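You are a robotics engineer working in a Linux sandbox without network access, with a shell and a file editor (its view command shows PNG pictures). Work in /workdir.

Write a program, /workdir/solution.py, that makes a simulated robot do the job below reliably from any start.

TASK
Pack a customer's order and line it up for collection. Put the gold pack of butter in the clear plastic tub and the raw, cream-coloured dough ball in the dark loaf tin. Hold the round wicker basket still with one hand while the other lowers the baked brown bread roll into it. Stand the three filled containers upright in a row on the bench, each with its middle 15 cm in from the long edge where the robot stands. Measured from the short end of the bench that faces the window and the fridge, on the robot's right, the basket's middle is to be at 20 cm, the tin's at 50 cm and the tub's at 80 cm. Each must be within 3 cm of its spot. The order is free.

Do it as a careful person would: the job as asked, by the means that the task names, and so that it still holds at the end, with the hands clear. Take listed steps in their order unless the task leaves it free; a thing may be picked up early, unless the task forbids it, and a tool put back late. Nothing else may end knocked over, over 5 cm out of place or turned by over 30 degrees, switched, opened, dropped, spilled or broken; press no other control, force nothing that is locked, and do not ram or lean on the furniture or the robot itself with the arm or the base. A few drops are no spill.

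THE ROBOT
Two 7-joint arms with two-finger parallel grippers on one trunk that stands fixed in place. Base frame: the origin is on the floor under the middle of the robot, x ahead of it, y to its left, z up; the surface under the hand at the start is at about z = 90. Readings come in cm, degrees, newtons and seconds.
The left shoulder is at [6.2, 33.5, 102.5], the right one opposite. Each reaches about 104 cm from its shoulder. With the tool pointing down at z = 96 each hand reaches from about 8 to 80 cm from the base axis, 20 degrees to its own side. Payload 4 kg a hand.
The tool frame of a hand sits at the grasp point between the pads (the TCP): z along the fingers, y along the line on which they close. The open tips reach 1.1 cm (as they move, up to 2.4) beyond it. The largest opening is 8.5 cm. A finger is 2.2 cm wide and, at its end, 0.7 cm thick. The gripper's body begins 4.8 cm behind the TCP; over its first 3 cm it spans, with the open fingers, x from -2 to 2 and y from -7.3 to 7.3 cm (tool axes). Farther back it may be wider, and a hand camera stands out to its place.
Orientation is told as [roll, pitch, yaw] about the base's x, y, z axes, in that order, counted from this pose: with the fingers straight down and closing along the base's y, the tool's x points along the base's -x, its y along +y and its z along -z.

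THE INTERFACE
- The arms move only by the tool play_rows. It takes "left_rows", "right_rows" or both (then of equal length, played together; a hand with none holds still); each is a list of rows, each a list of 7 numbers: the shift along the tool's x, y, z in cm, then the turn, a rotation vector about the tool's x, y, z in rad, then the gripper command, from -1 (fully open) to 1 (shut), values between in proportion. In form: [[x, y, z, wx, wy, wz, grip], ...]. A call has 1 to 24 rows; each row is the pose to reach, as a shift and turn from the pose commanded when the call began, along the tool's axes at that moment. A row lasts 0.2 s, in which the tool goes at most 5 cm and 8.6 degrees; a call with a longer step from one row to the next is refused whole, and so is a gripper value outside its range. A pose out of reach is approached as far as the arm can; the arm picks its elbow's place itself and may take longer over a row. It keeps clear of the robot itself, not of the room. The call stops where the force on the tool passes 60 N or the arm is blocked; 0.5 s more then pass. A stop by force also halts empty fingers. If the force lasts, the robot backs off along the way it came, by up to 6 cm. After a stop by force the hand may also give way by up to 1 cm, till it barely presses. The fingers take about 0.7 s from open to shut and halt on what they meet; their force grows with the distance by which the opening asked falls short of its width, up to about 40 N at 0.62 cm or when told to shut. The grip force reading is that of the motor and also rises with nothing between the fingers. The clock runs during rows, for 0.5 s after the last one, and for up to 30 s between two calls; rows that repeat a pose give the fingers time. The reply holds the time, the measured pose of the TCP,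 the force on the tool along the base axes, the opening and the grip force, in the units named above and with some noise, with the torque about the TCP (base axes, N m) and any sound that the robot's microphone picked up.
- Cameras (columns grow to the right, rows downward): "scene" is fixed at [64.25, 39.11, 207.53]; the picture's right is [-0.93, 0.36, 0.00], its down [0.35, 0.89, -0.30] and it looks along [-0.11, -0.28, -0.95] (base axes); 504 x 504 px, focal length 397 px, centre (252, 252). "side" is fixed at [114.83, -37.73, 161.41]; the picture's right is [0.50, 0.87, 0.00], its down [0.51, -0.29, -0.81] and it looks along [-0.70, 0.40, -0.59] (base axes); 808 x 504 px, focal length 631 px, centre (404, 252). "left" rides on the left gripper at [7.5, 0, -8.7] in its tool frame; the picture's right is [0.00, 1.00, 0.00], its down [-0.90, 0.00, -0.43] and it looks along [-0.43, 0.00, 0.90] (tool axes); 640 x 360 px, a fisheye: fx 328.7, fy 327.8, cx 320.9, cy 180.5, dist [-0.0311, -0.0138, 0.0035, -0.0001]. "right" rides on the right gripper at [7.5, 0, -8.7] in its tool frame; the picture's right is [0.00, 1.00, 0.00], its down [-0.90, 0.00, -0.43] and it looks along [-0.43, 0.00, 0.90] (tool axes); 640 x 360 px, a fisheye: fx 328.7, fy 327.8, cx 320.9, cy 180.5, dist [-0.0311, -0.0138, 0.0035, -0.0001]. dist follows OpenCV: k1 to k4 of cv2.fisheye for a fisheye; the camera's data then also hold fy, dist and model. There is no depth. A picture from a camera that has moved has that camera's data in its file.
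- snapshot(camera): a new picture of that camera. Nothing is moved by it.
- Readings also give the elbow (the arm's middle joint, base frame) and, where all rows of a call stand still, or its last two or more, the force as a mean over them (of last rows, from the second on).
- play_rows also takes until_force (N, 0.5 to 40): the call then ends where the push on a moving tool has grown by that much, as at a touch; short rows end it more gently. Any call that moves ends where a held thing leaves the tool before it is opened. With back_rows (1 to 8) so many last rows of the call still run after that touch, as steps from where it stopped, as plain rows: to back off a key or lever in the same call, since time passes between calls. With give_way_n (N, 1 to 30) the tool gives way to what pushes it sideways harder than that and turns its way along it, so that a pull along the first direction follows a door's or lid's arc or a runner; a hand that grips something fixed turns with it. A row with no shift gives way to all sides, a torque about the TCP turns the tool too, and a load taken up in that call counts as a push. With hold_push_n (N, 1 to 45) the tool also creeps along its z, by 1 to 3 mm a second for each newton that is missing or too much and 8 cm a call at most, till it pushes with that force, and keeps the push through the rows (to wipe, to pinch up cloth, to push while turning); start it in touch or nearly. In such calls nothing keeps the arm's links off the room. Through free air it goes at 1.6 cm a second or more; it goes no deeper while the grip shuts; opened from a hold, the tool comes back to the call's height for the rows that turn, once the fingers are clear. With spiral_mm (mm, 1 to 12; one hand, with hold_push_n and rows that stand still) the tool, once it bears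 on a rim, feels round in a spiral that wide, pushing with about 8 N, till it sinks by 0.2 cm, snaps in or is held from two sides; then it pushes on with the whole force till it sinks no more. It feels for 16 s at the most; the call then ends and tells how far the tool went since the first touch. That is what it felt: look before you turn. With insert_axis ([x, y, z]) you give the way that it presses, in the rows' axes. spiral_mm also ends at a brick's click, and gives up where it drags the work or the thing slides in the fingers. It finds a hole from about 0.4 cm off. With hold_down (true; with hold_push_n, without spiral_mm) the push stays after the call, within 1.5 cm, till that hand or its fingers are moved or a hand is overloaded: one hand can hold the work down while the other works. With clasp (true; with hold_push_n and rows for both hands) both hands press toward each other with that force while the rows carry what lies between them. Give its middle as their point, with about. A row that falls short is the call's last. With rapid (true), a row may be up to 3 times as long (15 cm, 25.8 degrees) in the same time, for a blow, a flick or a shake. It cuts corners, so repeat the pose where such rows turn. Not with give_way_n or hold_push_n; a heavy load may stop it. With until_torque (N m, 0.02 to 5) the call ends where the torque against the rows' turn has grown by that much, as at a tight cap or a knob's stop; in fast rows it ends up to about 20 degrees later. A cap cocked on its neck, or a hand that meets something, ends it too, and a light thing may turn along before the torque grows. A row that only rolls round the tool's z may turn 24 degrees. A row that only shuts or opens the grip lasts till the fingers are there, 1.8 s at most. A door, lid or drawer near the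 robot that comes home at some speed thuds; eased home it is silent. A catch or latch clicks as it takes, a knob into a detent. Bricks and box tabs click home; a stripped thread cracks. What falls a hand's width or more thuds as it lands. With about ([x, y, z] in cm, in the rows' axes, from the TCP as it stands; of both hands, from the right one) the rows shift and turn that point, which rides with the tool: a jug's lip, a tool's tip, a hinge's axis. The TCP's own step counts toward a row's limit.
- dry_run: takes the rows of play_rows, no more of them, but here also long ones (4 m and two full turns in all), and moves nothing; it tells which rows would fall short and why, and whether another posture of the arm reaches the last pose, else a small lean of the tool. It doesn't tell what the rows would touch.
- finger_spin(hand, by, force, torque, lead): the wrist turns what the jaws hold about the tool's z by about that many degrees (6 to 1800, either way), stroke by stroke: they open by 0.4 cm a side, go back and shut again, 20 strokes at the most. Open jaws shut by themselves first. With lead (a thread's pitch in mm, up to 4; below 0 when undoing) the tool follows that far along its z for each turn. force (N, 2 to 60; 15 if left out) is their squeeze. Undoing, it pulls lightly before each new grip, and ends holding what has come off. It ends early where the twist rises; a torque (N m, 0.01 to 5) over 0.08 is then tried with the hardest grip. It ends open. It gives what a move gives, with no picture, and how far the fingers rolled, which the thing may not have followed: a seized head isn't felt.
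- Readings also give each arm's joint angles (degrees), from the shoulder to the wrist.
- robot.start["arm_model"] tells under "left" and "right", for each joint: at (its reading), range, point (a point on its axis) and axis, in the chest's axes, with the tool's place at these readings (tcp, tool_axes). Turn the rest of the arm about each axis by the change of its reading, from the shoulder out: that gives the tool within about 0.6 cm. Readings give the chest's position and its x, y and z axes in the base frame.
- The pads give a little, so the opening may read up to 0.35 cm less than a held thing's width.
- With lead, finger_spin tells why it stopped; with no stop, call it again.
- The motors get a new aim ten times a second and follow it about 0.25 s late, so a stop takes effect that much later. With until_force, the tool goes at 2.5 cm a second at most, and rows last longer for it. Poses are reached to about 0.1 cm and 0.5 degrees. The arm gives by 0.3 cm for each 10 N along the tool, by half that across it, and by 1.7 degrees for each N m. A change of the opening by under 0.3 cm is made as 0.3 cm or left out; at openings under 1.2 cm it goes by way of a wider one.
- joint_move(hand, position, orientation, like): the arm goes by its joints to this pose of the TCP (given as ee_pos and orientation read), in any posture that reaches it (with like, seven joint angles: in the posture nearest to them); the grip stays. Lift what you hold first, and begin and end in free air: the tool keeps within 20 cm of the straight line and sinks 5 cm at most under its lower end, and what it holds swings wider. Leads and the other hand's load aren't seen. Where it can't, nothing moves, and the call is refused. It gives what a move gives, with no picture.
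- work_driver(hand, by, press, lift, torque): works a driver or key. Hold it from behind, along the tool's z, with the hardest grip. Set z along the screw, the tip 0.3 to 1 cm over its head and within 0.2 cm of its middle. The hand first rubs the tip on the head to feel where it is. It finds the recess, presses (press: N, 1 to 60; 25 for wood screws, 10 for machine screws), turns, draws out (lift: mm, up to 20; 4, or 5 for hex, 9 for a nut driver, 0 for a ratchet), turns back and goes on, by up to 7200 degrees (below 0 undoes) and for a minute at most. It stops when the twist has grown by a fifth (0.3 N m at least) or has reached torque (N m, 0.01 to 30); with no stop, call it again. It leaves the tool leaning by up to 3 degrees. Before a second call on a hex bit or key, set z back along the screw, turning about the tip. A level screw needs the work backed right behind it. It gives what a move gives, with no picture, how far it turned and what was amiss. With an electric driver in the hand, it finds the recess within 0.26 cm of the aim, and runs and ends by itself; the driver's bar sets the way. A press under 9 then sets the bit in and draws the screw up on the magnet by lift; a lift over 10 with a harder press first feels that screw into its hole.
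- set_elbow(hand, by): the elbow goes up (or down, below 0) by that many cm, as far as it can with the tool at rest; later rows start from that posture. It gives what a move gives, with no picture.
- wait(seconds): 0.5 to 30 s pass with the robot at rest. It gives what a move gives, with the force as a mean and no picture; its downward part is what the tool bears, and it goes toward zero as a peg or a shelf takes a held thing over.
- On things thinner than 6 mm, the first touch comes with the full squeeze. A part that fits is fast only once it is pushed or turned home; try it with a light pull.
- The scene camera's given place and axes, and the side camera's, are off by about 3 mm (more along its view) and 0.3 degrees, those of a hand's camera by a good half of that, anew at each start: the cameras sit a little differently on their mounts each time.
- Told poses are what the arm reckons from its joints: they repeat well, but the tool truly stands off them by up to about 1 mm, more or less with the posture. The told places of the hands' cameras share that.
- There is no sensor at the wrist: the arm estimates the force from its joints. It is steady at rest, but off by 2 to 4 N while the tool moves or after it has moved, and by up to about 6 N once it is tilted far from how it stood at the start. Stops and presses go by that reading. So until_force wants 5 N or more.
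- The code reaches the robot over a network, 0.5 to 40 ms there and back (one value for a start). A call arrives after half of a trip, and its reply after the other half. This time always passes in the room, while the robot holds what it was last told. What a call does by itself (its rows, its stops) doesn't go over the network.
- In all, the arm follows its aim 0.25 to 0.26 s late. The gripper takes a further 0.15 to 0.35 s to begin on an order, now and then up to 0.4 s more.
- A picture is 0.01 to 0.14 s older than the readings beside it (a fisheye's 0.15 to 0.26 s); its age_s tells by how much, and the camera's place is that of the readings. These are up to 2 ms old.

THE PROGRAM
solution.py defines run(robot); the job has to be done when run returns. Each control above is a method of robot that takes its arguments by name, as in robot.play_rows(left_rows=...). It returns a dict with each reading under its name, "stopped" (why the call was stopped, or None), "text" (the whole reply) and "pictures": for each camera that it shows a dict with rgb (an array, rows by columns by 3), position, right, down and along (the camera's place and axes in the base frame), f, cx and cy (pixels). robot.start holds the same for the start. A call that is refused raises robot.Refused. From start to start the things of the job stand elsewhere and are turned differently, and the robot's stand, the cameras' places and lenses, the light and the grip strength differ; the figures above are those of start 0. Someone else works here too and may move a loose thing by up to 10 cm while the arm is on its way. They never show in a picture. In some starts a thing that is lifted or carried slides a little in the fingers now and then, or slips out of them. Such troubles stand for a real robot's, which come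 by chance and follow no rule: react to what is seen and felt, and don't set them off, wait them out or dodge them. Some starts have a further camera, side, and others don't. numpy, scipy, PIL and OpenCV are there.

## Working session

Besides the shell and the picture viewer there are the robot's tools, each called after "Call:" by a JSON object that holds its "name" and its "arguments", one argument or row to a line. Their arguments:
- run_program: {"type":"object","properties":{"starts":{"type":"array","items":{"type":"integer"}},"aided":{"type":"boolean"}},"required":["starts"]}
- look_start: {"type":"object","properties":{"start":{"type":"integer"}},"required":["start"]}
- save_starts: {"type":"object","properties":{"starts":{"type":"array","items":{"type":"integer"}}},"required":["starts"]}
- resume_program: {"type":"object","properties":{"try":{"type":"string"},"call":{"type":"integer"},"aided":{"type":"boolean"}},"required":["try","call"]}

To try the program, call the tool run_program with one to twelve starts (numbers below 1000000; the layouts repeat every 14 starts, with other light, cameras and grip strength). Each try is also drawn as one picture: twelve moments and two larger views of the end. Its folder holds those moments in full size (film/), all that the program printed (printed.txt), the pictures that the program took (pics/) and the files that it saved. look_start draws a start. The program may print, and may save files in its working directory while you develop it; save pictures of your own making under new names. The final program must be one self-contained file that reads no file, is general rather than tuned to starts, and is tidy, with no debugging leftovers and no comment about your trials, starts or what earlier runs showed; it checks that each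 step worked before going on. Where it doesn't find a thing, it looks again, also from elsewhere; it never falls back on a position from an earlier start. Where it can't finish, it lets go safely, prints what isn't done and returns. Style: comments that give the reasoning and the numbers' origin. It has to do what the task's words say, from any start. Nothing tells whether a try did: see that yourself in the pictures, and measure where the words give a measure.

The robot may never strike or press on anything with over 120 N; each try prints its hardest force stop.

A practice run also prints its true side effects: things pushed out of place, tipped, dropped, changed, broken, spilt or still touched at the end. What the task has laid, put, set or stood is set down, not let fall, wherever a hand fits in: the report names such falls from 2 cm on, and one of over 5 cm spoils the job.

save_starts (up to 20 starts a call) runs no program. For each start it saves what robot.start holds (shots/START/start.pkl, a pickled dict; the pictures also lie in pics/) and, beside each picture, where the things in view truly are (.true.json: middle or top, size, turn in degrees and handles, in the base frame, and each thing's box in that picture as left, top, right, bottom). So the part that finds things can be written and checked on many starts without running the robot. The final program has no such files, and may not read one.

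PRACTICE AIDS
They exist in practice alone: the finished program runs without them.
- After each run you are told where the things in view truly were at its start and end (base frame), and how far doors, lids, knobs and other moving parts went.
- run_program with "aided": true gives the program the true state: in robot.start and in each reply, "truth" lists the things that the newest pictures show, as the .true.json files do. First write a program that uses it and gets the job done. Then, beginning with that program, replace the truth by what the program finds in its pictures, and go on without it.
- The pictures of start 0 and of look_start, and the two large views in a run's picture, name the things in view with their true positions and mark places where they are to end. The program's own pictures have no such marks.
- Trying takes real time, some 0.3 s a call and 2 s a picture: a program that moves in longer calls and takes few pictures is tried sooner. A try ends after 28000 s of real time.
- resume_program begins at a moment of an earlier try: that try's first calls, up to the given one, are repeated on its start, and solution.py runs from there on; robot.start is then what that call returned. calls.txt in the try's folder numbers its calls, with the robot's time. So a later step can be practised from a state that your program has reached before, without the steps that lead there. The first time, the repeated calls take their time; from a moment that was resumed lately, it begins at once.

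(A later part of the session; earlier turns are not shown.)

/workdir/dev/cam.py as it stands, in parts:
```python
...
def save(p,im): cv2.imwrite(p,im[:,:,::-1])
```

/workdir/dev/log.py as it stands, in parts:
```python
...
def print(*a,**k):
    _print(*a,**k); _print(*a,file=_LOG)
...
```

Call:
{"name": "run_program", "arguments": {
  "starts": [93,94,95,96,97,98,99,100,101,102,103,104]
}}

```text
start 93: the program ran to its end; ended at 368 s after 268 calls; force stops 0; side effects: none; picture: runs/022_start93/film.png
truly, at the start (base frame, cm): butter pack middle [63.5, 41.4, 92.0], turned 144.0 degrees; dough tub middle [67.2, 23.1, 95.0], turned -99.0 degrees; dough ball middle [78.2, -17.9, 92.1]; loaf tin middle [56.8, -7.2, 93.5], turned 180.0 degrees; proving basket middle [61.1, -28.1, 93.2], turned 90.0 degrees; bread roll middle [40.3, -32.3, 92.3]; bowl scraper middle [50.0, 39.7, 90.2], turned 180.0 degrees
truly, at the end (base frame, cm): butter pack middle [45.0, 19.2, 92.4], turned -180.0 degrees; dough tub middle [45.1, 19.2, 95.0], turned -90.0 degrees; dough ball middle [45.3, -10.8, 92.6]; loaf tin middle [45.2, -10.8, 93.5], turned -180.0 degrees; proving basket middle [44.2, -40.6, 93.2], turned 88.0 degrees; bread roll middle [44.4, -40.9, 92.9]; bowl scraper middle [50.0, 39.7, 90.2], turned 180.0 degrees
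Trying anew: the basket stands otherwise than was planned for.

start 94: the program ran to its end; ended at 347 s after 248 calls; force stops 0; side effects: none; picture: runs/022_start94/film.png
truly, at the start (base frame, cm): butter pack middle [30.6, 15.9, 92.0], turned -123.0 degrees; dough tub middle [63.8, 30.4, 95.0], turned -44.0 degrees; bench top top [91.0, 48.0, 90.0], turned 180.0 degrees; dough ball middle [73.2, -12.9, 92.1]; loaf tin middle [48.0, -7.2, 93.5], turned 180.0 degrees; proving basket middle [57.0, -28.0, 93.2], turned 180.0 degrees; bread roll middle [36.1, -32.4, 92.3]
truly, at the end (base frame, cm): butter pack middle [39.7, 24.1, 92.4], turned -90.0 degrees; dough tub middle [39.7, 24.0, 95.0], turned 0.0 degrees; bench top top [91.0, 48.0, 90.0], turned 180.0 degrees; dough ball middle [40.2, -6.0, 92.7]; loaf tin middle [40.0, -6.1, 93.5], turned 180.0 degrees; proving basket middle [39.4, -35.9, 93.2], turned -178.0 degrees; bread roll middle [39.5, -36.0, 92.9]; bowl scraper middle [45.0, 44.7, 90.2], turned 180.0 degrees

start 95: the program ran to its end; ended at 359 s after 250 calls; force stops 0; side effects: none; picture: runs/022_start95/film.png
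truly, at the start (base frame, cm): butter pack middle [30.8, 17.4, 92.0], turned 68.0 degrees; dough tub middle [66.3, 30.5, 95.0], turned 130.0 degrees; bench top top [91.0, 48.0, 90.0], turned 180.0 degrees; dough ball middle [73.2, -12.9, 92.1]; loaf tin middle [51.0, -6.4, 93.5], turned 180.0 degrees; proving basket middle [54.9, -27.9, 93.2], turned 107.0 degrees; bread roll middle [32.2, -26.2, 92.3]
truly, at the end (base frame, cm): butter pack middle [39.8, 24.4, 92.4], turned 1.0 degrees; dough tub middle [39.8, 24.4, 95.0], turned 90.0 degrees; bench top top [91.0, 48.0, 90.0], turned 180.0 degrees; dough ball middle [39.8, -5.7, 92.7]; loaf tin middle [39.7, -5.9, 93.5], turned 180.0 degrees; proving basket middle [39.4, -36.0, 93.2], turned 104.0 degrees; bread roll middle [39.8, -36.1, 92.9]; bowl scraper middle [45.0, 44.7, 90.2], turned 180.0 degrees

start 96: the program ran to its end; ended at 341 s after 251 calls; force stops 0; side effects: none; picture: runs/022_start96/film.png
truly, at the start (base frame, cm): butter pack middle [33.4, 25.2, 92.0], turned -99.0 degrees; dough tub middle [62.0, 27.0, 95.0], turned 180.0 degrees; dough ball middle [73.2, -7.9, 92.1]; loaf tin middle [46.2, 4.3, 93.5], turned 180.0 degrees; proving basket middle [55.2, -28.8, 93.2], turned 86.0 degrees; bread roll middle [49.5, -8.8, 92.3]
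truly, at the end (base frame, cm): butter pack middle [39.5, 28.9, 92.4], turned -90.0 degrees; dough tub middle [39.6, 28.7, 95.0], turned 180.0 degrees; bench top top [91.0, 53.0, 90.0], turned 180.0 degrees; dough ball middle [39.8, -0.8, 92.7]; loaf tin middle [40.0, -0.9, 93.5], turned -180.0 degrees; proving basket middle [40.1, -31.6, 93.2], turned 79.0 degrees; bread roll middle [40.5, -31.4, 92.9]; bowl scraper middle [45.0, 49.7, 90.2], turned 180.0 degrees

start 97: the program ran to its end; ended at 422 s after 296 calls; force stops 0; side effects: none; picture: runs/022_start97/film.png
truly, at the start (base frame, cm): butter pack middle [51.9, 28.0, 92.0], turned 113.0 degrees; dough tub middle [67.0, 22.0, 95.0], turned 180.0 degrees; bench top top [96.0, 48.0, 90.0], turned 180.0 degrees; dough ball middle [78.2, -12.9, 92.1]; loaf tin middle [57.1, -17.8, 93.5], turned 180.0 degrees; proving basket middle [60.0, -37.7, 93.2], turned 88.0 degrees; bread roll middle [38.4, -37.3, 92.3]
truly, at the end (base frame, cm): butter pack middle [45.1, 24.0, 92.4], turned 91.0 degrees; dough tub middle [45.0, 24.1, 95.0], turned -180.0 degrees; bench top top [96.0, 48.0, 90.0], turned 180.0 degrees; dough ball middle [44.5, -6.2, 92.7]; loaf tin middle [44.7, -6.1, 93.5], turned 180.0 degrees; proving basket middle [44.4, -35.7, 93.2], turned 87.0 degrees; bread roll middle [44.0, -36.0, 92.9]; bowl scraper middle [50.0, 44.7, 90.2], turned 180.0 degrees
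Trying anew: the basket stands otherwise than was planned for.

start 98: the program ran to its end; ended at 326 s after 245 calls; force stops 0; side effects: none; picture: runs/022_start98/film.png
truly, at the start (base frame, cm): butter pack middle [47.1, 59.6, 92.0], turned 167.0 degrees; dough tub middle [63.3, 31.8, 95.0], turned -91.0 degrees; bench top top [91.0, 53.0, 90.0], turned 180.0 degrees; dough ball middle [73.2, -7.9, 92.1]; loaf tin middle [52.5, -2.7, 93.5], turned 180.0 degrees; proving basket middle [57.0, -23.0, 93.2], turned 180.0 degrees; bread roll middle [39.7, -31.1, 92.3]
truly, at the end (base frame, cm): butter pack middle [40.1, 29.3, 92.4], turned 177.0 degrees; dough tub middle [40.0, 29.5, 95.0], turned -90.0 degrees; bench top top [91.0, 53.0, 90.0], turned 180.0 degrees; dough ball middle [40.3, -0.3, 92.7]; loaf tin middle [40.1, -0.4, 93.5], turned -180.0 degrees; proving basket middle [40.3, -30.8, 93.2], turned 176.0 degrees; bread roll middle [40.5, -30.8, 92.9]; bowl scraper middle [45.0, 49.7, 90.2], turned 180.0 degrees
truly, parts that move: kitchen scale tare button slides from 0 (shut) to 2 (open) mm: -0 at the start, -0 to -0 on the way, -0 at the end

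start 99: the program ran to its end; ended at 355 s after 249 calls; force stops 0; side effects: none; picture: runs/022_start99/film.png
truly, at the start (base frame, cm): butter pack middle [42.6, 50.6, 92.0], turned 84.0 degrees; dough tub middle [62.5, 22.4, 95.0], turned 106.0 degrees; bench top top [91.0, 43.0, 90.0], turned 180.0 degrees; dough ball middle [73.2, -17.9, 92.1]; loaf tin middle [46.9, -9.8, 93.5], turned 180.0 degrees; proving basket middle [55.3, -33.4, 93.2], turned 91.0 degrees; bread roll middle [36.6, -34.2, 92.3]; bowl scraper middle [45.0, 39.7, 90.2], turned 180.0 degrees
truly, at the end (base frame, cm): butter pack middle [39.9, 19.3, 92.4], turned 0.0 degrees; dough tub middle [39.8, 19.3, 95.0], turned 90.0 degrees; bench top top [91.0, 43.0, 90.0], turned 180.0 degrees; dough ball middle [39.6, -10.6, 92.7]; loaf tin middle [39.8, -10.8, 93.5], turned 180.0 degrees; proving basket middle [39.2, -40.6, 93.2], turned 88.0 degrees; bread roll middle [39.2, -40.8, 92.9]; bowl scraper middle [45.0, 39.7, 90.2], turned 180.0 degrees
truly, parts that move: kitchen scale tare button slides from 0 (shut) to 2 (open) mm: -0 at the start, -0 to -0 on the way, -0 at the end

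start 100: the program ran to its end; ended at 334 s after 249 calls; force stops 0; side effects: none; picture: runs/022_start100/film.png
truly, at the start (base frame, cm): butter pack middle [53.2, 34.6, 92.0], turned -170.0 degrees; dough tub middle [65.3, 16.6, 95.0], turned 78.0 degrees; dough ball middle [83.2, -12.9, 92.1]; loaf tin middle [57.0, -2.0, 93.5], turned 180.0 degrees; proving basket middle [60.9, -30.7, 93.2], turned -166.0 degrees; bread roll middle [42.1, -31.1, 92.3]
truly, at the end (base frame, cm): butter pack middle [50.3, 23.8, 92.4], turned -179.0 degrees; dough tub middle [50.2, 23.8, 95.0], turned 90.0 degrees; dough ball middle [50.0, -6.3, 92.7]; loaf tin middle [50.0, -6.3, 93.5], turned 180.0 degrees; proving basket middle [50.1, -36.2, 93.2], turned -166.0 degrees; bread roll middle [50.2, -36.6, 92.9]; bowl scraper middle [55.0, 44.7, 90.2], turned 180.0 degrees

start 101: the program ran to its end; ended at 333 s after 242 calls; force stops 0; side effects: none; picture: runs/022_start101/film.png
truly, at the start (base frame, cm): butter pack middle [42.2, 19.0, 92.0], turned 111.0 degrees; dough tub middle [64.5, 31.5, 95.0], turned -92.0 degrees; dough ball middle [78.2, -12.9, 92.1]; loaf tin middle [52.0, -2.9, 93.5], turned 180.0 degrees; proving basket middle [61.0, -20.4, 93.2], turned -4.0 degrees; bread roll middle [37.7, -34.2, 92.3]
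truly, at the end (base frame, cm): butter pack middle [45.0, 24.1, 92.4], turned 180.0 degrees; dough tub middle [45.0, 24.0, 95.0], turned -90.0 degrees; bench top top [96.0, 48.0, 90.0], turned 180.0 degrees; dough ball middle [45.1, -5.6, 92.7]; loaf tin middle [44.9, -5.6, 93.5], turned -180.0 degrees; proving basket middle [45.4, -36.0, 93.2], turned -9.0 degrees; bread roll middle [45.8, -35.7, 92.9]; bowl scraper middle [50.0, 44.7, 90.2], turned 180.0 degrees

start 102: the program ran to its end; ended at 354 s after 255 calls; force stops 0; side effects: none; picture: runs/022_start102/film.png
truly, at the start (base frame, cm): butter pack middle [45.4, 35.1, 92.0], turned 135.0 degrees; dough tub middle [66.2, 26.2, 95.0], turned -4.0 degrees; dough ball middle [78.2, -12.9, 92.1]; loaf tin middle [54.8, -1.1, 93.5], turned 180.0 degrees; proving basket middle [57.4, -25.2, 93.2], turned 166.0 degrees; bread roll middle [36.1, -39.9, 92.3]
truly, at the end (base frame, cm): butter pack middle [45.1, 24.3, 92.4], turned 88.0 degrees; dough tub middle [45.0, 24.3, 95.0], turned 0.0 degrees; bench top top [96.0, 48.0, 90.0], turned 180.0 degrees; dough ball middle [44.6, -6.0, 92.7]; loaf tin middle [45.0, -5.9, 93.5], turned -180.0 degrees; proving basket middle [44.7, -35.9, 93.2], turned 170.0 degrees; bread roll middle [45.1, -35.5, 92.9]; bowl scraper middle [50.0, 44.7, 90.2], turned 180.0 degrees

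start 103: the program ran to its end; ended at 329 s after 245 calls; force stops 0; side effects: none; picture: runs/022_start103/film.png
truly, at the start (base frame, cm): butter pack middle [46.0, 49.4, 92.0], turned -6.0 degrees; dough tub middle [70.4, 24.5, 95.0], turned 67.0 degrees; bench top top [101.0, 43.0, 90.0], turned -180.0 degrees; dough ball middle [83.2, -17.9, 92.1]; loaf tin middle [53.7, -0.3, 93.5], turned -180.0 degrees; proving basket middle [62.3, -31.4, 93.2], turned -164.0 degrees; bread roll middle [40.0, -46.6, 92.3]
truly, at the end (base frame, cm): butter pack middle [50.0, 19.6, 92.4], turned 0.0 degrees; dough tub middle [50.0, 19.7, 95.0], turned 90.0 degrees; bench top top [101.0, 43.0, 90.0], turned -180.0 degrees; dough ball middle [50.2, -10.5, 92.7]; loaf tin middle [50.2, -10.6, 93.5], turned 180.0 degrees; proving basket middle [50.0, -40.4, 93.2], turned -162.0 degrees; bread roll middle [49.9, -40.9, 92.9]; bowl scraper middle [55.0, 39.7, 90.2], turned -180.0 degrees
truly, parts that move: kitchen scale tare button slides from 0 (shut) to 2 (open) mm: -0 at the start, -0 to -0 on the way, -0 at the end

start 104: the program ran to its end; ended at 363 s after 265 calls; force stops 0; side effects: none; picture: runs/022_start104/film.png
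truly, at the start (base frame, cm): butter pack middle [43.1, 29.0, 92.0], turned 138.0 degrees; dough tub middle [67.0, 22.0, 95.0], turned 180.0 degrees; bench top top [96.0, 48.0, 90.0], turned 180.0 degrees; dough ball middle [78.2, -12.9, 92.1]; loaf tin middle [56.0, -7.5, 93.5], turned 180.0 degrees; proving basket middle [64.6, -39.0, 93.2], turned 74.0 degrees; bread roll middle [37.1, -41.1, 92.3]
truly, at the end (base frame, cm): butter pack middle [44.7, 24.0, 92.4], turned 90.0 degrees; dough tub middle [44.6, 24.0, 95.0], turned 180.0 degrees; bench top top [96.0, 48.0, 90.0], turned 180.0 degrees; dough ball middle [45.0, -5.9, 92.7]; loaf tin middle [45.1, -6.0, 93.5], turned -180.0 degrees; proving basket middle [45.2, -35.9, 93.2], turned 79.0 degrees; bread roll middle [44.9, -35.8, 92.9]; bowl scraper middle [50.0, 44.7, 90.2], turned 180.0 degrees
Trying anew: there is no room to take the dough as planned.
```

```bash
cd /workdir; ls runs/022_start93; ls runs/022_start93/film | head -20; cat runs/022_start93/printed.txt; tail -5 runs/022_start93/calls.txt; grep -h -A12 '"bench' shots/*/pics/*scene*.true.json 2>/dev/null | head -30
```

```text
calls.txt
film
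film.png
pics
printed.txt
solution.py
00_0s.png
01_39s.png
02_74s.png
03_104s.png
04_147s.png
05_180s.png
06_230s.png
07_272s.png
08_298s.png
09_311s.png
10_360s.png
11_368s.png
Trying anew: the basket stands otherwise than was planned for.
264 367.8 s wait
265 367.8 s snapshot
266 367.8 s snapshot
267 367.8 s snapshot
268 367.9 s snapshot
{"time_s": 0.0, "things": [{"name": "butter pack", "centre": [47.1, 59.6, 92.0], "size": [10.0, 6.2, 4.0], "yaw": 167.0, "tilt": 0, "foot_top_z": [90.0, 94.0], "box": [317, 414, 361, 446]}, {"name": "dough tub", "centre": [63.3, 31.8, 95.0], "size": [17.6, 16.2, 10.0], "yaw": -91.0, "tilt": 0, "foot_top_z": [90.0, 100.0], "box": [208, 313, 281, 391]}, {"name": "bench top", "top": [91.0, 53.0, 90.0], "size": [124.0, 196.0], "yaw": 180.0}, {"name": "dough ball", "centre": [73.2, -7.9, 92.1], "corners": [[73.2, -12.3, 91.6], [77.9, -8.8, 91.6], [73.8, -3.9, 90.9], [68.6, -7.3, 91.5]], "top_z": 94.8, "box": [153, 228, 185, 255]}, {"name": "loaf tin", "centre": [52.5, -2.7, 93.5], "size": [25.0, 13.0, 7.0], "yaw": 180.0, "tilt": 0, "foot_top_z": [90.0, 97.0], "box": [192, 197, 282, 260]}, {"name": "proving basket", "centre": [57.0, -23.0, 93.2], "size": [17.6, 17.2, 6.3], "yaw": 180.0, "tilt": 0, "foot_top_z": [90.0, 96.3], "box": [172, 152, 229, 205]}, {"name": "bread roll", "centre": [39.7, -31.1, 92.3], "corners": [[41.4, -35.3, 91.8], [43.9, -29.4, 91.7], [38.0, -27.1, 91.2], [35.5, -33.0, 91.6]], "top_z": 95.4, "box": [230, 133, 256, 159]}]}
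--
{"time_s": 0.0, "things": [{"name": "butter pack", "centre": [42.6, 50.6, 92.0], "size": [10.0, 6.2, 4.0], "yaw": 84.0, "tilt": 0, "foot_top_z": [90.0, 94.0], "box": [389, 175, 432, 205]}, {"name": "dough tub", "centre": [62.5, 22.4, 95.0], "size": [17.6, 16.2, 10.0], "yaw": 106.0, "tilt": 0, "foot_top_z": [90.0, 100.0], "box": [308, 248, 386, 326]}, {"name": "bench top", "top": [91.0, 43.0, 90.0], "size": [124.0, 196.0], "yaw": 180.0}, {"name": "dough ball", "centre": [73.2, -17.9, 92.1], "corners": [[73.2, -22.3, 91.6], [77.9, -18.8, 91.6], [73.8, -13.9, 90.9], [68.6, -17.3, 91.5]], "top_z": 94.8, "box": [201, 350, 231, 386]}, {"name": "loaf tin", "centre": [46.9, -9.8, 93.5], "size": [25.0, 13.0, 7.0], "yaw": 180.0, "tilt": 0, "foot_top_z": [90.0, 97.0], "box": [179, 220, 249, 318]}, {"name": "proving basket", "centre": [55.3, -33.4, 93.2], "size": [17.6, 17.2, 6.3], "yaw": 91.0, "tilt": 0, "foot_top_z": [90.0, 96.3], "box": [108, 292, 174, 358]}, {"name": "bread roll", "centre": [36.6, -34.2, 92.3], "corners": [[34.0, -37.9, 91.8], [40.3, -36.8, 91.7], [39.1, -30.7, 91.2], [32.8, -31.7, 91.6]], "top_z": 95.4, "box": [107, 245, 139, 277]}, {"name": "bowl scraper", "centre": [45.0, 39.7, 90.2], "size": [12.0, 6.6, 0.5], "yaw": 180.0, "tilt": 0, "foot_top_z": [90.0, 90.5], "box": [363, 189, 392, 229]}]}
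--
{"time_s": 0.0, "things": [{"name": "butter pack", "centre": [30.6, 15.9, 92.0], "size": [10.0, 6.2, 4.0], "yaw": -123.0, "tilt": 0, "foot_top_z": [90.0, 94.0], "box": [319, 245, 346, 282]}, {"name": "dough tub", "centre": [63.8, 30.4, 95.0], "size": [17.6, 16.2, 10.0], "yaw": -44.0, "tilt": 0, "foot_top_z": [90.0, 100.0], "box": [229, 338, 307, 416]}, {"name": "bench top", "top": [91.0, 48.0, 90.0], "size": [124.0, 196.0], "yaw": 180.0}, {"name": "dough ball", "centre": [73.2, -12.9, 92.1], "corners": [[73.2, -17.3, 91.6], [77.9, -13.8, 91.6], [73.8, -8.9, 90.9], [68.6, -12.3, 91.5]], "top_z": 94.8, "box": [133, 252, 168, 281]}, {"name": "loaf tin", "centre": [48.0, -7.2, 93.5], "size": [25.0, 13.0, 7.0], "yaw": 180.0, "tilt": 0, "foot_top_z": [90.0, 97.0], "box": [187, 190, 283, 268]}, {"name": "proving basket", "centre": [57.0, -28.0, 93.2], "size": [17.6, 17.2, 6.3], "yaw": 180.0, "tilt": 0, "foot_top_z": [90.0, 96.3], "box": [139, 164, 201, 221]}, {"name": "bread roll", "centre": [36.1, -32.4, 92.3], "corners": [[34.1, -36.5, 91.6], [40.0, -34.5, 91.8], [38.2, -28.4, 91.7], [32.3, -30.4, 91.2]], "top_z": 95.4, "box": [208, 139, 236, 167]}]}
--
{"time_s": 0.0, "things": [{"name": "butter pack", "centre": [30.8, 17.4, 92.0], "size": [10.0, 6.2, 4.0], "yaw": 68.0, "tilt": 0, "foot_top_z": [90.0, 94.0], "box": [334, 301, 368, 351]}, {"name": "dough tub", "centre": [66.3, 30.5, 95.0], "size": [17.6, 16.2, 10.0], "yaw": 130.0, "tilt": 0, "foot_top_z": [90.0, 100.0], "box": [153, 345, 249, 441]}, {"name": "bench top", "top": [91.0, 48.0, 90.0], "size": [124.0, 196.0], "yaw": 180.0}, {"name": "dough ball", "centre": [73.2, -12.9, 92.1], "corners": [[73.2, -17.3, 91.6], [77.9, -13.8, 91.6], [73.8, -8.9, 90.9], [68.6, -12.3, 91.5]], "top_z": 94.8, "box": [153, 178, 194, 215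]}, {"name": "loaf tin", "centre": [51.0, -6.4, 93.5], "size": [25.0, 13.0, 7.0], "yaw": 180.0, "tilt": 0, "foot_top_z": [90.0, 97.0], "box": [214, 195, 326, 253]}, {"name": "proving basket", "centre": [54.9, -27.9, 93.2], "size": [17.6, 17.2, 6.3], "yaw": 107.0, "tilt": 0, "foot_top_z": [90.0, 96.3], "box": [213, 89, 292, 169]}, {"name": "bread roll", "centre": [32.2, -26.2, 92.3], "corners": [[35.0, -29.5, 91.2], [35.5, -23.1, 91.6], [29.3, -22.8, 91.8], [28.7, -29.2, 91.7]], "top_z": 95.4, "box": [329, 122, 366, 160]}]}
--
{"time_s": 0.0, "things": [{"name": "butter pack", "centre": [47.1, 59.6, 92.0], "size": [10.0, 6.2, 4.0], "yaw": 167.0, "tilt": 0, "foot_top_z": [90.0, 94.0], "box": [241, 49, 280, 85]}, {"name": "dough tub", "centre": [63.3, 31.8, 95.0], "size": [17.6, 16.2, 10.0], "yaw": -91.0, "tilt": 0, "foot_top_z": [90.0, 100.0], "box": [282, 124, 347, 193]}, {"name": "bench top", "top": [91.0, 53.0, 90.0], "size": [124.0, 196.0], "yaw": 180.0}, {"name": "dough ball", "centre": [73.2, -7.9, 92.1], "corners": [[73.2, -12.3, 91.6], [77.9, -8.8, 91.6], [73.8, -3.9, 90.9], [68.6, -7.3, 91.5]], "top_z": 94.8, "box": [320, 296, 355, 328]}, {"name": "loaf tin", "centre": [52.5, -2.7, 93.5], "size": [25.0, 13.0, 7.0], "yaw": 180.0, "tilt": 0, "foot_top_z": [90.0, 97.0], "box": [215, 259, 313, 315]}, {"name": "proving basket", "centre": [57.0, -23.0, 93.2], "size": [17.6, 17.2, 6.3], "yaw": 180.0, "tilt": 0, "foot_top_z": [90.0, 96.3], "box": [241, 331, 310, 401]}, {"name": "bread roll", "centre": [39.7, -31.1, 92.3], "corners": [[41.4, -35.3, 91.8], [43.9, -29.4, 91.7], [38.0, -27.1, 91.2], [35.5, -33.0, 91.6]], "top_z": 95.4, "box": [192, 372, 225, 406]}]}
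--
{"time_s": 0.0, "things": [{"name": "butter pack", "centre": [42.2, 19.0, 92.0], "size": [10.0, 6.2, 4.0], "yaw": 111.0, "tilt": 0, "foot_top_z": [90.0, 94.0], "box": [283, 190, 326, 232]}, {"name": "dough tub", "centre": [64.5, 31.5, 95.0], "size": [17.6, 16.2, 10.0], "yaw": -92.0, "tilt": 0, "foot_top_z": [90.0, 100.0], "box": [349, 227, 432, 303]}, {"name": "bench top", "top": [96.0, 48.0, 90.0], "size": [124.0, 196.0], "yaw": 180.0}, {"name": "dough ball", "centre": [78.2, -12.9, 92.1], "corners": [[78.2, -17.3, 91.6], [82.9, -13.8, 91.6], [78.8, -8.9, 90.9], [73.6, -12.3, 91.5]], "top_z": 94.8, "box": [224, 365, 258, 406]}, {"name": "loaf tin", "centre": [52.0, -2.9, 93.5], "size": [25.0, 13.0, 7.0], "yaw": 180.0, "tilt": 0, "foot_top_z": [90.0, 97.0], "box": [202, 218, 281, 324]}, {"name": "proving basket", "centre": [61.0, -20.4, 93.2], "size": [17.6, 17.2, 6.3], "yaw": -4.0, "tilt": 0, "foot_top_z": [90.0, 96.3], "box": [151, 293, 224, 367]}, {"name": "bread roll", "centre": [37.7, -34.2, 92.3], "corners": [[37.0, -38.6, 91.8], [42.2, -34.9, 91.7], [38.4, -29.9, 91.2], [33.2, -33.7, 91.6]], "top_z": 95.4, "box": [94, 249, 129, 283]}, {"name": "bowl scraper", "centre": [50.0, 44.7, 90.2], "size": [12.0, 6.6, 0.5], "yaw": 180.0, "tilt": 0, "foot_top_z": [90.0, 90.5], "box": [386, 184, 419, 224]}]}
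--
{"time_s": 0.0, "things": [{"name": "butter pack", "centre": [45.4, 35.1, 92.0], "size": [10.0, 6.2, 4.0], "yaw": 135.0, "tilt": 0, "foot_top_z": [90.0, 94.0], "box": [303, 392, 359, 446]}, {"name": "dough tub", "centre": [66.2, 26.2, 95.0], "size": [17.6, 16.2, 10.0], "yaw": -4.0, "tilt": 0, "foot_top_z": [90.0, 100.0], "box": [182, 350, 272, 438]}, {"name": "bench top", "top": [96.0, 48.0, 90.0], "size": [124.0, 196.0], "yaw": 180.0}, {"name": "dough ball", "centre": [78.2, -12.9, 92.1], "corners": [[78.2, -17.3, 91.6], [82.9, -13.8, 91.6], [78.8, -8.9, 90.9], [73.6, -12.3, 91.5]], "top_z": 94.8, "box": [133, 212, 174, 248]}, {"name": "loaf tin", "centre": [54.8, -1.1, 93.5], "size": [25.0, 13.0, 7.0], "yaw": 180.0, "tilt": 0, "foot_top_z": [90.0, 97.0], "box": [201, 223, 320, 294]}, {"name": "proving basket", "centre": [57.4, -25.2, 93.2], "size": [17.6, 17.2, 6.3], "yaw": 166.0, "tilt": 0, "foot_top_z": [90.0, 96.3], "box": [194, 127, 271, 199]}, {"name": "bread roll", "centre": [36.1, -39.9, 92.3], "corners": [[37.6, -44.1, 91.8], [40.4, -38.3, 91.7], [34.6, -35.9, 91.2], [31.9, -41.7, 91.6]], "top_z": 95.4, "box": [290, 86, 325, 121]}]}
--
{"time_s": 0.0, "things": [{"name": "butter pack", "centre": [46.0, 49.4, 92.0], "size": [10.0, 6.2, 4.0], "yaw": -6.0, "tilt": 0, "foot_top_z": [90.0, 94.0], "box": [417, 243, 455, 289]}, {"name": "dough tub", "centre": [70.4, 24.5, 95.0], "size": [17.6, 16.2, 10.0], "yaw": 67.0, "tilt": 0, "foot_top_z": [90.0, 100.0], "box": [278, 286, 370, 378]}, {"name": "bench top", "top": [101.0, 43.0, 90.0], "size": [124.0, 196.0], "yaw": 180.0}, {"name": "dough ball", "centre": [83.2, -17.9, 92.1], "corners": [[83.2, -22.3, 91.6], [87.9, -18.8, 91.6], [83.8, -13.9, 90.9], [78.6, -17.3, 91.5]], "top_z": 94.8, "box": [117, 324, 156, 362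]}, {"name": "loaf tin", "centre": [53.7, -0.3, 93.5], "size": [25.0, 13.0, 7.0], "yaw": 180.0, "tilt": 0, "foot_top_z": [90.0, 97.0], "box": [200, 191, 274, 295]}, {"name": "proving basket", "centre": [62.3, -31.4, 93.2], "size": [17.6, 17.2, 6.3], "yaw": -164.0, "tilt": 0, "foot_top_z": [90.0, 96.3], "box": [72, 211, 145, 280]}, {"name": "bread roll", "centre": [40.0, -46.6, 92.3], "corners": [[43.0, -50.0, 91.7], [43.2, -43.8, 91.2], [36.8, -43.3, 91.6], [36.6, -49.5, 91.8]], "top_z": 95.4, "box": [71, 144, 105, 176]}]}
--
{"time_s": 0.0, "things": [{"name": "butter pack", "centre": [43.1, 29.0, 92.0], "size": [10.0, 6.2, 4.0], "yaw": 138.0, "tilt": 0, "foot_top_z": [90.0, 94.0], "box": [367, 316, 415, 348]}, {"name": "dough tub", "centre": [67.0, 22.0, 95.0], "size": [17.6, 16.2, 10.0], "yaw": 180.0, "tilt": 0, "foot_top_z": [90.0, 100.0], "box": [259, 348, 354, 444]}, {"name": "bench top", "top": [96.0, 48.0, 90.0], "size": [124.0, 196.0], "yaw": 180.0}, {"name": "dough ball", "centre": [78.2, -12.9, 92.1], "corners": [[78.2, -17.3, 91.6], [82.9, -13.8, 91.6], [78.8, -8.9, 90.9], [73.6, -12.3, 91.5]], "top_z": 94.8, "box": [141, 306, 182, 342]}, {"name": "loaf tin", "centre": [56.0, -7.5, 93.5], "size": [25.0, 13.0, 7.0], "yaw": 180.0, "tilt": 0, "foot_top_z": [90.0, 97.0], "box": [186, 214, 294, 326]}, {"name": "proving basket", "centre": [64.6, -39.0, 93.2], "size": [17.6, 17.2, 6.3], "yaw": 74.0, "tilt": 0, "foot_top_z": [90.0, 96.3], "box": [78, 170, 154, 246]}, {"name": "bread roll", "centre": [37.1, -41.1, 92.3], "corners": [[39.1, -44.9, 91.2], [41.0, -38.8, 91.6], [35.0, -37.2, 91.8], [33.1, -43.3, 91.7]], "top_z": 95.4, "box": [172, 103, 205, 141]}]}
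--
{"time_s": 0.0, "things": [{"name": "butter pack", "centre": [64.1, 34.6, 92.0], "size": [10.0, 6.2, 4.0], "yaw": 179.0, "tilt": 0, "foot_top_z": [90.0, 94.0], "box": [340, 292, 364, 325]}, {"name": "dough tub", "centre": [62.0, 22.0, 95.0], "size": [17.6, 16.2, 10.0], "yaw": 180.0, "tilt": 0, "foot_top_z": [90.0, 100.0], "box": [287, 271, 344, 332]}, {"name": "bench top", "top": [91.0, 48.0, 90.0], "size": [124.0, 196.0], "yaw": 180.0}, {"name": "dough ball", "centre": [73.2, -12.9, 92.1], "corners": [[73.2, -17.3, 91.6], [77.9, -13.8, 91.6], [73.8, -8.9, 90.9], [68.6, -12.3, 91.5]], "top_z": 94.8, "box": [185, 327, 213, 358]}, {"name": "loaf tin", "centre": [44.7, 0.8, 93.5], "size": [25.0, 13.0, 7.0], "yaw": 180.0, "tilt": 0, "foot_top_z": [90.0, 97.0], "box": [221, 208, 264, 288]}, {"name": "proving basket", "centre": [55.2, -18.0, 93.2], "size": [17.6, 17.2, 6.3], "yaw": -165.0, "tilt": 0, "foot_top_z": [90.0, 96.3], "box": [152, 254, 211, 312]}, {"name": "bread roll", "centre": [37.0, -24.6, 92.3], "corners": [[36.0, -29.1, 91.6], [41.3, -25.8, 91.8], [38.2, -20.2, 91.7], [32.9, -23.2, 91.5]], "top_z": 95.4, "box": [150, 216, 179, 242]}, {"name": "bowl scraper", "centre": [45.0, 44.7, 90.2], "size": [12.0, 6.6, 0.5], "yaw": 180.0, "tilt": 0, "foot_top_z": [90.0, 90.5], "box": [366, 231, 388, 267]}, {"name": "ramekin", "centre": [58.0, 69.0, 92.3], "size": [9.0, 8.8, 4.6], "yaw": 180.0, "tilt": 0, "foot_top_z": [90.0, 94.6], "box": [443, 272, 478, 301]}, {"name": "kitchen scale tare button", "centre": [53.9, 84.5, 91.9], "handles": [[53.9, 84.5, 92.1]], "moves": "slides", "axis": [0.0, 0.0, -1.0], "now": -0.0, "shut_open": [0.0, 0.2]}]}
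--
{"time_s": 0.0, "things": [{"name": "butter pack", "centre": [63.5, 41.4, 92.0], "size": [10.0, 6.2, 4.0], "yaw": 144.0, "tilt": 0, "foot_top_z": [90.0, 94.0], "box": [334, 318, 375, 358]}, {"name": "dough tub", "centre": [67.2, 23.1, 95.0], "size": [17.6, 16.2, 10.0], "yaw": -99.0, "tilt": 0, "foot_top_z": [90.0, 100.0], "box": [256, 305, 329, 377]}, {"name": "bench top", "top": [96.0, 43.0, 90.0], "size": [124.0, 196.0], "yaw": 180.0}, {"name": "dough ball", "centre": [78.2, -17.9, 92.1], "corners": [[78.2, -22.3, 91.6], [82.9, -18.8, 91.6], [78.8, -13.9, 90.9], [73.6, -17.3, 91.5]], "top_z": 94.8, "box": [126, 343, 159, 377]}, {"name": "loaf tin", "centre": [56.8, -7.2, 93.5], "size": [25.0, 13.0, 7.0], "yaw": 180.0, "tilt": 0, "foot_top_z": [90.0, 97.0], "box": [161, 245, 220, 335]}, {"name": "proving basket", "centre": [61.1, -28.1, 93.2], "size": [17.6, 17.2, 6.3], "yaw": 90.0, "tilt": 0, "foot_top_z": [90.0, 96.3], "box": [85, 263, 149, 325]}, {"name": "bread roll", "centre": [40.3, -32.3, 92.3], "corners": [[40.3, -36.9, 91.7], [44.6, -32.3, 91.2], [40.2, -27.8, 91.6], [35.8, -32.3, 91.8]], "top_z": 95.4, "box": [109, 215, 140, 243]}, {"name": "bowl scraper", "centre": [50.0, 39.7, 90.2], "size": [12.0, 6.6, 0.5], "yaw": 180.0, "tilt": 0, "foot_top_z": [90.0, 90.5], "box": [340, 274, 363, 313]}, {"name": "ramekin", "centre": [63.0, 64.0, 92.3], "size": [9.0, 8.8, 4.6], "yaw": 180.0, "tilt": 0, "foot_top_z": [90.0, 94.6], "box": [416, 331, 454, 364]}, {"name": "kitchen scale tare button", "centre": [58.9, 79.5, 91.9], "handles": [[58.9, 79.5, 92.1]], "moves": "slides", "axis": [0.0, 0.0, -1.0], "now": -0.0, "shut_open": [0.0, 0.2], "box": [484, 338, 491, 345]}]}
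--
{"time_s": 0.0, "things": [{"name": "butter pack", "centre": [30.6, 15.9, 92.0], "size": [10.0, 6.2, 4.0], "yaw": -123.0, "tilt": 0, "foot_top_z": [90.0, 94.0], "box": [235, 189, 276, 225]}, {"name": "dough tub", "centre": [63.8, 30.4, 95.0], "size": [17.6, 16.2, 10.0], "yaw": -44.0, "tilt": 0, "foot_top_z": [90.0, 100.0], "box": [357, 181, 431, 253]}, {"name": "bench top", "top": [91.0, 48.0, 90.0], "size": [124.0, 196.0], "yaw": 180.0}, {"name": "dough ball", "centre": [73.2, -12.9, 92.1], "corners": [[73.2, -17.3, 91.6], [77.9, -13.8, 91.6], [73.8, -8.9, 90.9], [68.6, -12.3, 91.5]], "top_z": 94.8, "box": [320, 364, 356, 403]}, {"name": "loaf tin", "centre": [48.0, -7.2, 93.5], "size": [25.0, 13.0, 7.0], "yaw": 180.0, "tilt": 0, "foot_top_z": [90.0, 97.0], "box": [211, 261, 319, 353]}, {"name": "proving basket", "centre": [57.0, -28.0, 93.2], "size": [17.6, 17.2, 6.3], "yaw": 180.0, "tilt": 0, "foot_top_z": [90.0, 96.3], "box": [212, 361, 288, 441]}, {"name": "bread roll", "centre": [36.1, -32.4, 92.3], "corners": [[34.1, -36.5, 91.6], [40.0, -34.5, 91.8], [38.2, -28.4, 91.7], [32.3, -30.4, 91.2]], "top_z": 95.4, "box": [153, 350, 188, 387]}]}
--
{"time_s": 0.0, "things": [{"name": "butter pack", "centre": [30.8, 17.4, 92.0], "size": [10.0, 6.2, 4.0], "yaw": 68.0, "tilt": 0, "foot_top_z": [90.0, 94.0], "box": [311, 302, 353, 351]}, {"name": "dough tub", "centre": [66.3, 30.5, 95.0], "size": [17.6, 16.2, 10.0], "yaw": 130.0, "tilt": 0, "foot_top_z": [90.0, 100.0], "box": [127, 328, 220, 426]}, {"name": "bench top", "top": [91.0, 48.0, 90.0], "size": [124.0, 196.0], "yaw": -180.0}, {"name": "dough ball", "centre": [73.2, -12.9, 92.1], "corners": [[73.2, -17.3, 91.6], [77.9, -13.7, 91.6], [73.8, -8.9, 90.9], [68.6, -12.3, 91.5]], "top_z": 94.8, "box": [148, 178, 185, 212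]}, {"name": "loaf tin", "centre": [51.0, -6.4, 93.5], "size": [25.0, 13.0, 7.0], "yaw": -180.0, "tilt": 0, "foot_top_z": [90.0, 97.0], "box": [199, 191, 306, 249]}, {"name": "proving basket", "centre": [54.9, -27.9, 93.2], "size": [17.6, 17.2, 6.3], "yaw": 107.0, "tilt": 0, "foot_top_z": [90.0, 96.3], "box": [207, 102, 279, 172]}, {"name": "bread roll", "centre": [32.2, -26.2, 92.3], "corners": [[35.0, -29.5, 91.2], [35.5, -23.1, 91.6], [29.3, -22.8, 91.8], [28.8, -29.2, 91.7]], "top_z": 95.4, "box": [313, 137, 347, 172]}]}
--
{"time_s": 0.0, "things": [{"name": "butter pack", "centre": [51.9, 28.0, 92.0], "size": [10.0, 6.2, 4.0], "yaw": 113.0, "tilt": 0, "foot_top_z": [90.0, 94.0], "box": [358, 307, 406, 338]}, {"name": "dough tub", "centre": [67.0, 22.0, 95.0], "size": [17.6, 16.2, 10.0], "yaw": 180.0, "tilt": 0, "foot_top_z": [90.0, 100.0], "box": [288, 323, 383, 424]}, {"name": "bench top", "top": [96.0, 48.0, 90.0], "size": [124.0, 196.0], "yaw": 180.0}, {"name": "dough ball", "centre": [78.2, -12.9, 92.1], "corners": [[78.2, -17.3, 91.6], [82.9, -13.8, 91.6], [78.8, -8.9, 90.9], [73.6, -12.3, 91.5]], "top_z": 94.8, "box": [150, 323, 191, 362]}, {"name": "loaf tin", "centre": [57.1, -17.8, 93.5], "size": [25.0, 13.0, 7.0], "yaw": 180.0, "tilt": 0, "foot_top_z": [90.0, 97.0], "box": [144, 191, 242, 308]}, {"name": "proving basket", "centre": [60.0, -37.7, 93.2], "size": [17.6, 17.2, 6.3], "yaw": 88.0, "tilt": 0, "foot_top_z": [90.0, 96.3], "box": [74, 184, 152, 259]}, {"name": "bread roll", "centre": [38.4, -37.3, 92.3], "corners": [[36.5, -41.4, 91.7], [42.3, -39.1, 91.2], [40.1, -33.1, 91.6], [34.3, -35.4, 91.8]], "top_z": 95.4, "box": [146, 134, 182, 170]}]}
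--
{"time_s": 0.0, "things": [{"name": "butter pack", "centre": [47.1, 59.6, 92.0], "size": [10.0, 6.2, 4.0], "yaw": 167.0, "tilt": 0, "foot_top_z": [90.0, 94.0], "box": [418, 216, 443, 250]}, {"name": "dough tub", "centre": [63.3, 31.8, 95.0], "size": [17.6, 16.2, 10.0], "yaw": -91.0, "tilt": 0, "foot_top_z": [90.0, 100.0], "box": [328, 264, 392, 323]}, {"name": "bench top", "top": [91.0, 53.0, 90.0], "size": [124.0, 196.0], "yaw": 180.0}, {"name": "dough ball", "centre": [73.2, -7.9, 92.1], "corners": [[73.2, -12.3, 91.6], [77.9, -8.8, 91.6], [73.8, -3.9, 90.9], [68.6, -7.3, 91.5]], "top_z": 94.8, "box": [214, 327, 242, 359]}, {"name": "loaf tin", "centre": [52.5, -2.7, 93.5], "size": [25.0, 13.0, 7.0], "yaw": 180.0, "tilt": 0, "foot_top_z": [90.0, 97.0], "box": [212, 229, 263, 315]}, {"name": "proving basket", "centre": [57.0, -23.0, 93.2], "size": [17.6, 17.2, 6.3], "yaw": 180.0, "tilt": 0, "foot_top_z": [90.0, 96.3], "box": [141, 265, 201, 325]}, {"name": "bread roll", "centre": [39.7, -31.1, 92.3], "corners": [[41.4, -35.3, 91.8], [43.9, -29.4, 91.7], [38.0, -27.1, 91.2], [35.5, -33.0, 91.6]], "top_z": 95.4, "box": [129, 230, 158, 258]}]}
--
```

View /workdir/runs/022_start97/film.png

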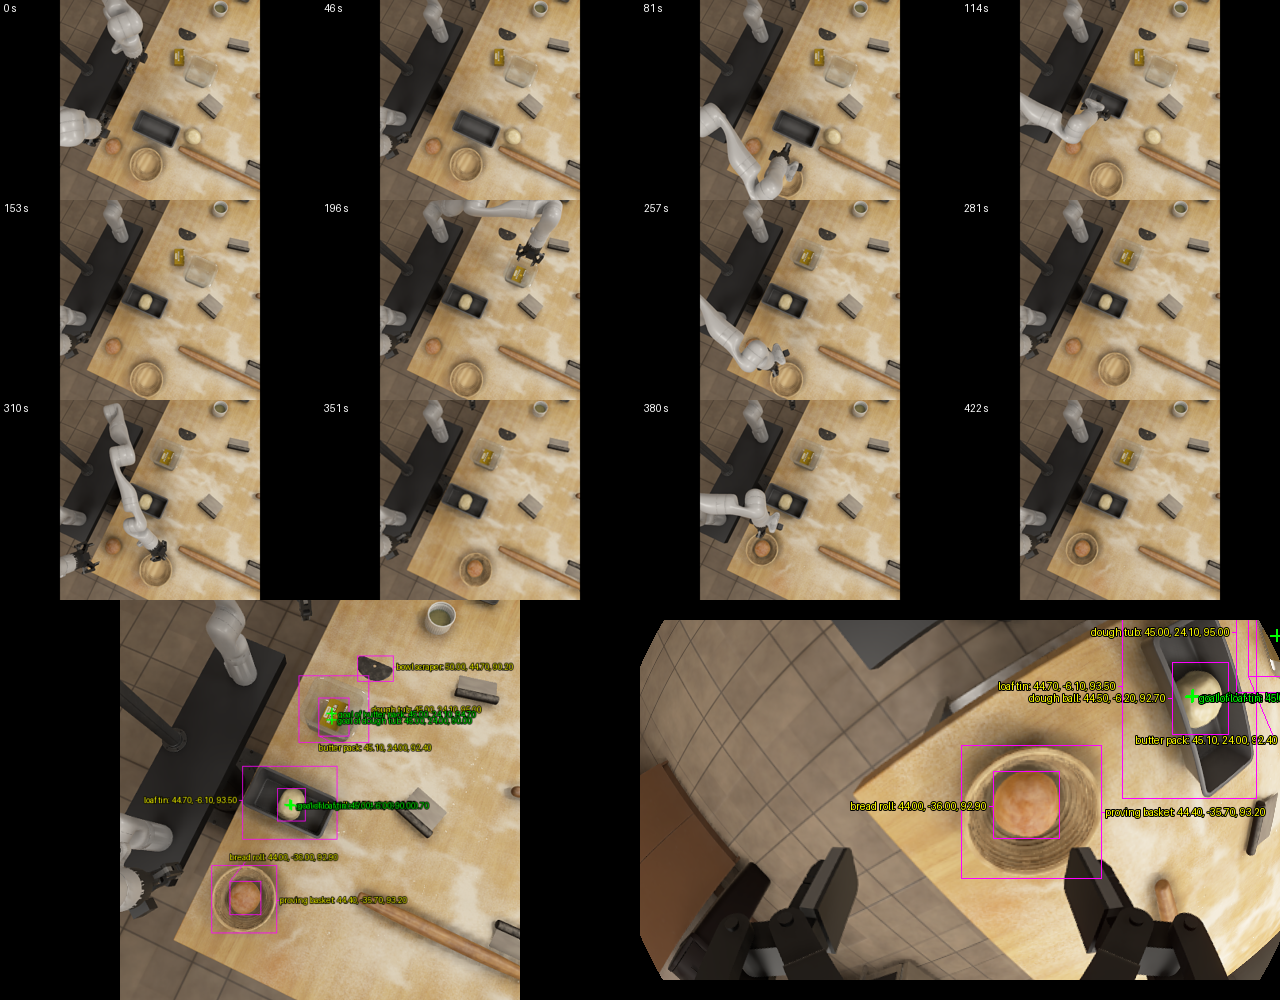

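```bash
cd /workdir; cat > tmp/meas.py <<'E'
import numpy as np
# start: dough start xy, tub, tin, basket, butter, dough, roll (end)
D={93:((78.2,-17.9),(45.1,19.2),(45.2,-10.8),(44.2,-40.6),(45.0,19.2,92.4),(45.3,-10.8,92.6),(44.4,-40.9,92.9)),
94:((73.2,-12.9),(39.7,24.0),(40.0,-6.1),(39.4,-35.9),(39.7,24.1,92.4),(40.2,-6.0,92.7),(39.5,-36.0,92.9)),
95:((73.2,-12.9),(39.8,24.4),(39.7,-5.9),(39.4,-36.0),(39.8,24.4,92.4),(39.8,-5.7,92.7),(39.8,-36.1,92.9)),
96:((73.2,-7.9),(39.6,28.7),(40.0,-0.9),(40.1,-31.6),(39.5,28.9,92.4),(39.8,-0.8,92.7),(40.5,-31.4,92.9)),
97:((78.2,-12.9),(45.0,24.1),(44.7,-6.1),(44.4,-35.7),(45.1,24.0,92.4),(44.5,-6.2,92.7),(44.0,-36.0,92.9)),
98:((73.2,-7.9),(40.0,29.5),(40.1,-0.4),(40.3,-30.8),(40.1,29.3,92.4),(40.3,-0.3,92.7),(40.5,-30.8,92.9)),
99:((73.2,-17.9),(39.8,19.3),(39.8,-10.8),(39.2,-40.6),(39.9,19.3,92.4),(39.6,-10.6,92.7),(39.2,-40.8,92.9)),
100:((83.2,-12.9),(50.2,23.8),(50.0,-6.3),(50.1,-36.2),(50.3,23.8,92.4),(50.0,-6.3,92.7),(50.2,-36.6,92.9)),
101:((78.2,-12.9),(45.0,24.0),(44.9,-5.6),(45.4,-36.0),(45.0,24.1,92.4),(45.1,-5.6,92.7),(45.8,-35.7,92.9)),
102:((78.2,-12.9),(45.0,24.3),(45.0,-5.9),(44.7,-35.9),(45.1,24.3,92.4),(44.6,-6.0,92.7),(45.1,-35.5,92.9)),
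103:((83.2,-17.9),(50.0,19.7),(50.2,-10.6),(50.0,-40.4),(50.0,19.6,92.4),(50.2,-10.5,92.7),(49.9,-40.9,92.9)),
104:((78.2,-12.9),(44.6,24.0),(45.1,-6.0),(45.2,-35.9),(44.7,24.0,92.4),(45.0,-5.9,92.7),(44.9,-35.8,92.9))}
for s,(d,tub,tin,bas,bu,do,ro) in D.items():
    g=lambda dy:np.array([d[0]-33.2,d[1]+dy])
    n=lambda a,b:np.hypot(*(np.array(a[:2])-b[:2]))
    print(s,"spot err tub %.1f tin %.1f basket %.1f"%(n(tub,g(36.9)),n(tin,g(6.9)),n(bas,g(-23.1))),
      "| content off-centre %.1f %.1f %.1f"%(n(bu,np.array(tub)),n(do,np.array(tin)),n(ro,np.array(bas))))
E
python3 tmp/meas.py
python3 - <<'E'
from PIL import Image, ImageDraw
import glob
ims=[]
for s in range(93,105):
    f=sorted(glob.glob(f'/workdir/runs/022_start{s}/film/*.png'))[-1]
    im=Image.open(f).convert('RGB'); im.thumbnail((420,420)); ImageDraw.Draw(im).text((4,4),str(s),fill=(255,255,0)); ims.append(im)
W=Image.new('RGB',(420*4,420*3))
for i,im in enumerate(ims): W.paste(im,(420*(i%4),420*(i//4)))
W.save('/workdir/tmp/ends_022.png')
E
```

```text
93 spot err tub 0.2 tin 0.3 basket 0.9 | content off-centre 0.1 0.1 0.4
94 spot err tub 0.3 tin 0.1 basket 0.6 | content off-centre 0.1 0.2 0.1
95 spot err tub 0.4 tin 0.3 basket 0.6 | content off-centre 0.0 0.2 0.4
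96 spot err tub 0.5 tin 0.1 basket 0.6 | content off-centre 0.2 0.2 0.4
97 spot err tub 0.1 tin 0.3 basket 0.7 | content off-centre 0.1 0.2 0.5
98 spot err tub 0.5 tin 0.6 basket 0.4 | content off-centre 0.2 0.2 0.2
99 spot err tub 0.4 tin 0.3 basket 0.9 | content off-centre 0.1 0.3 0.2
100 spot err tub 0.3 tin 0.3 basket 0.2 | content off-centre 0.1 0.0 0.4
101 spot err tub 0.0 tin 0.4 basket 0.4 | content off-centre 0.1 0.2 0.5
102 spot err tub 0.3 tin 0.1 basket 0.3 | content off-centre 0.1 0.4 0.6
103 spot err tub 0.7 tin 0.4 basket 0.6 | content off-centre 0.1 0.1 0.5
104 spot err tub 0.4 tin 0.1 basket 0.2 | content off-centre 0.1 0.1 0.3
```

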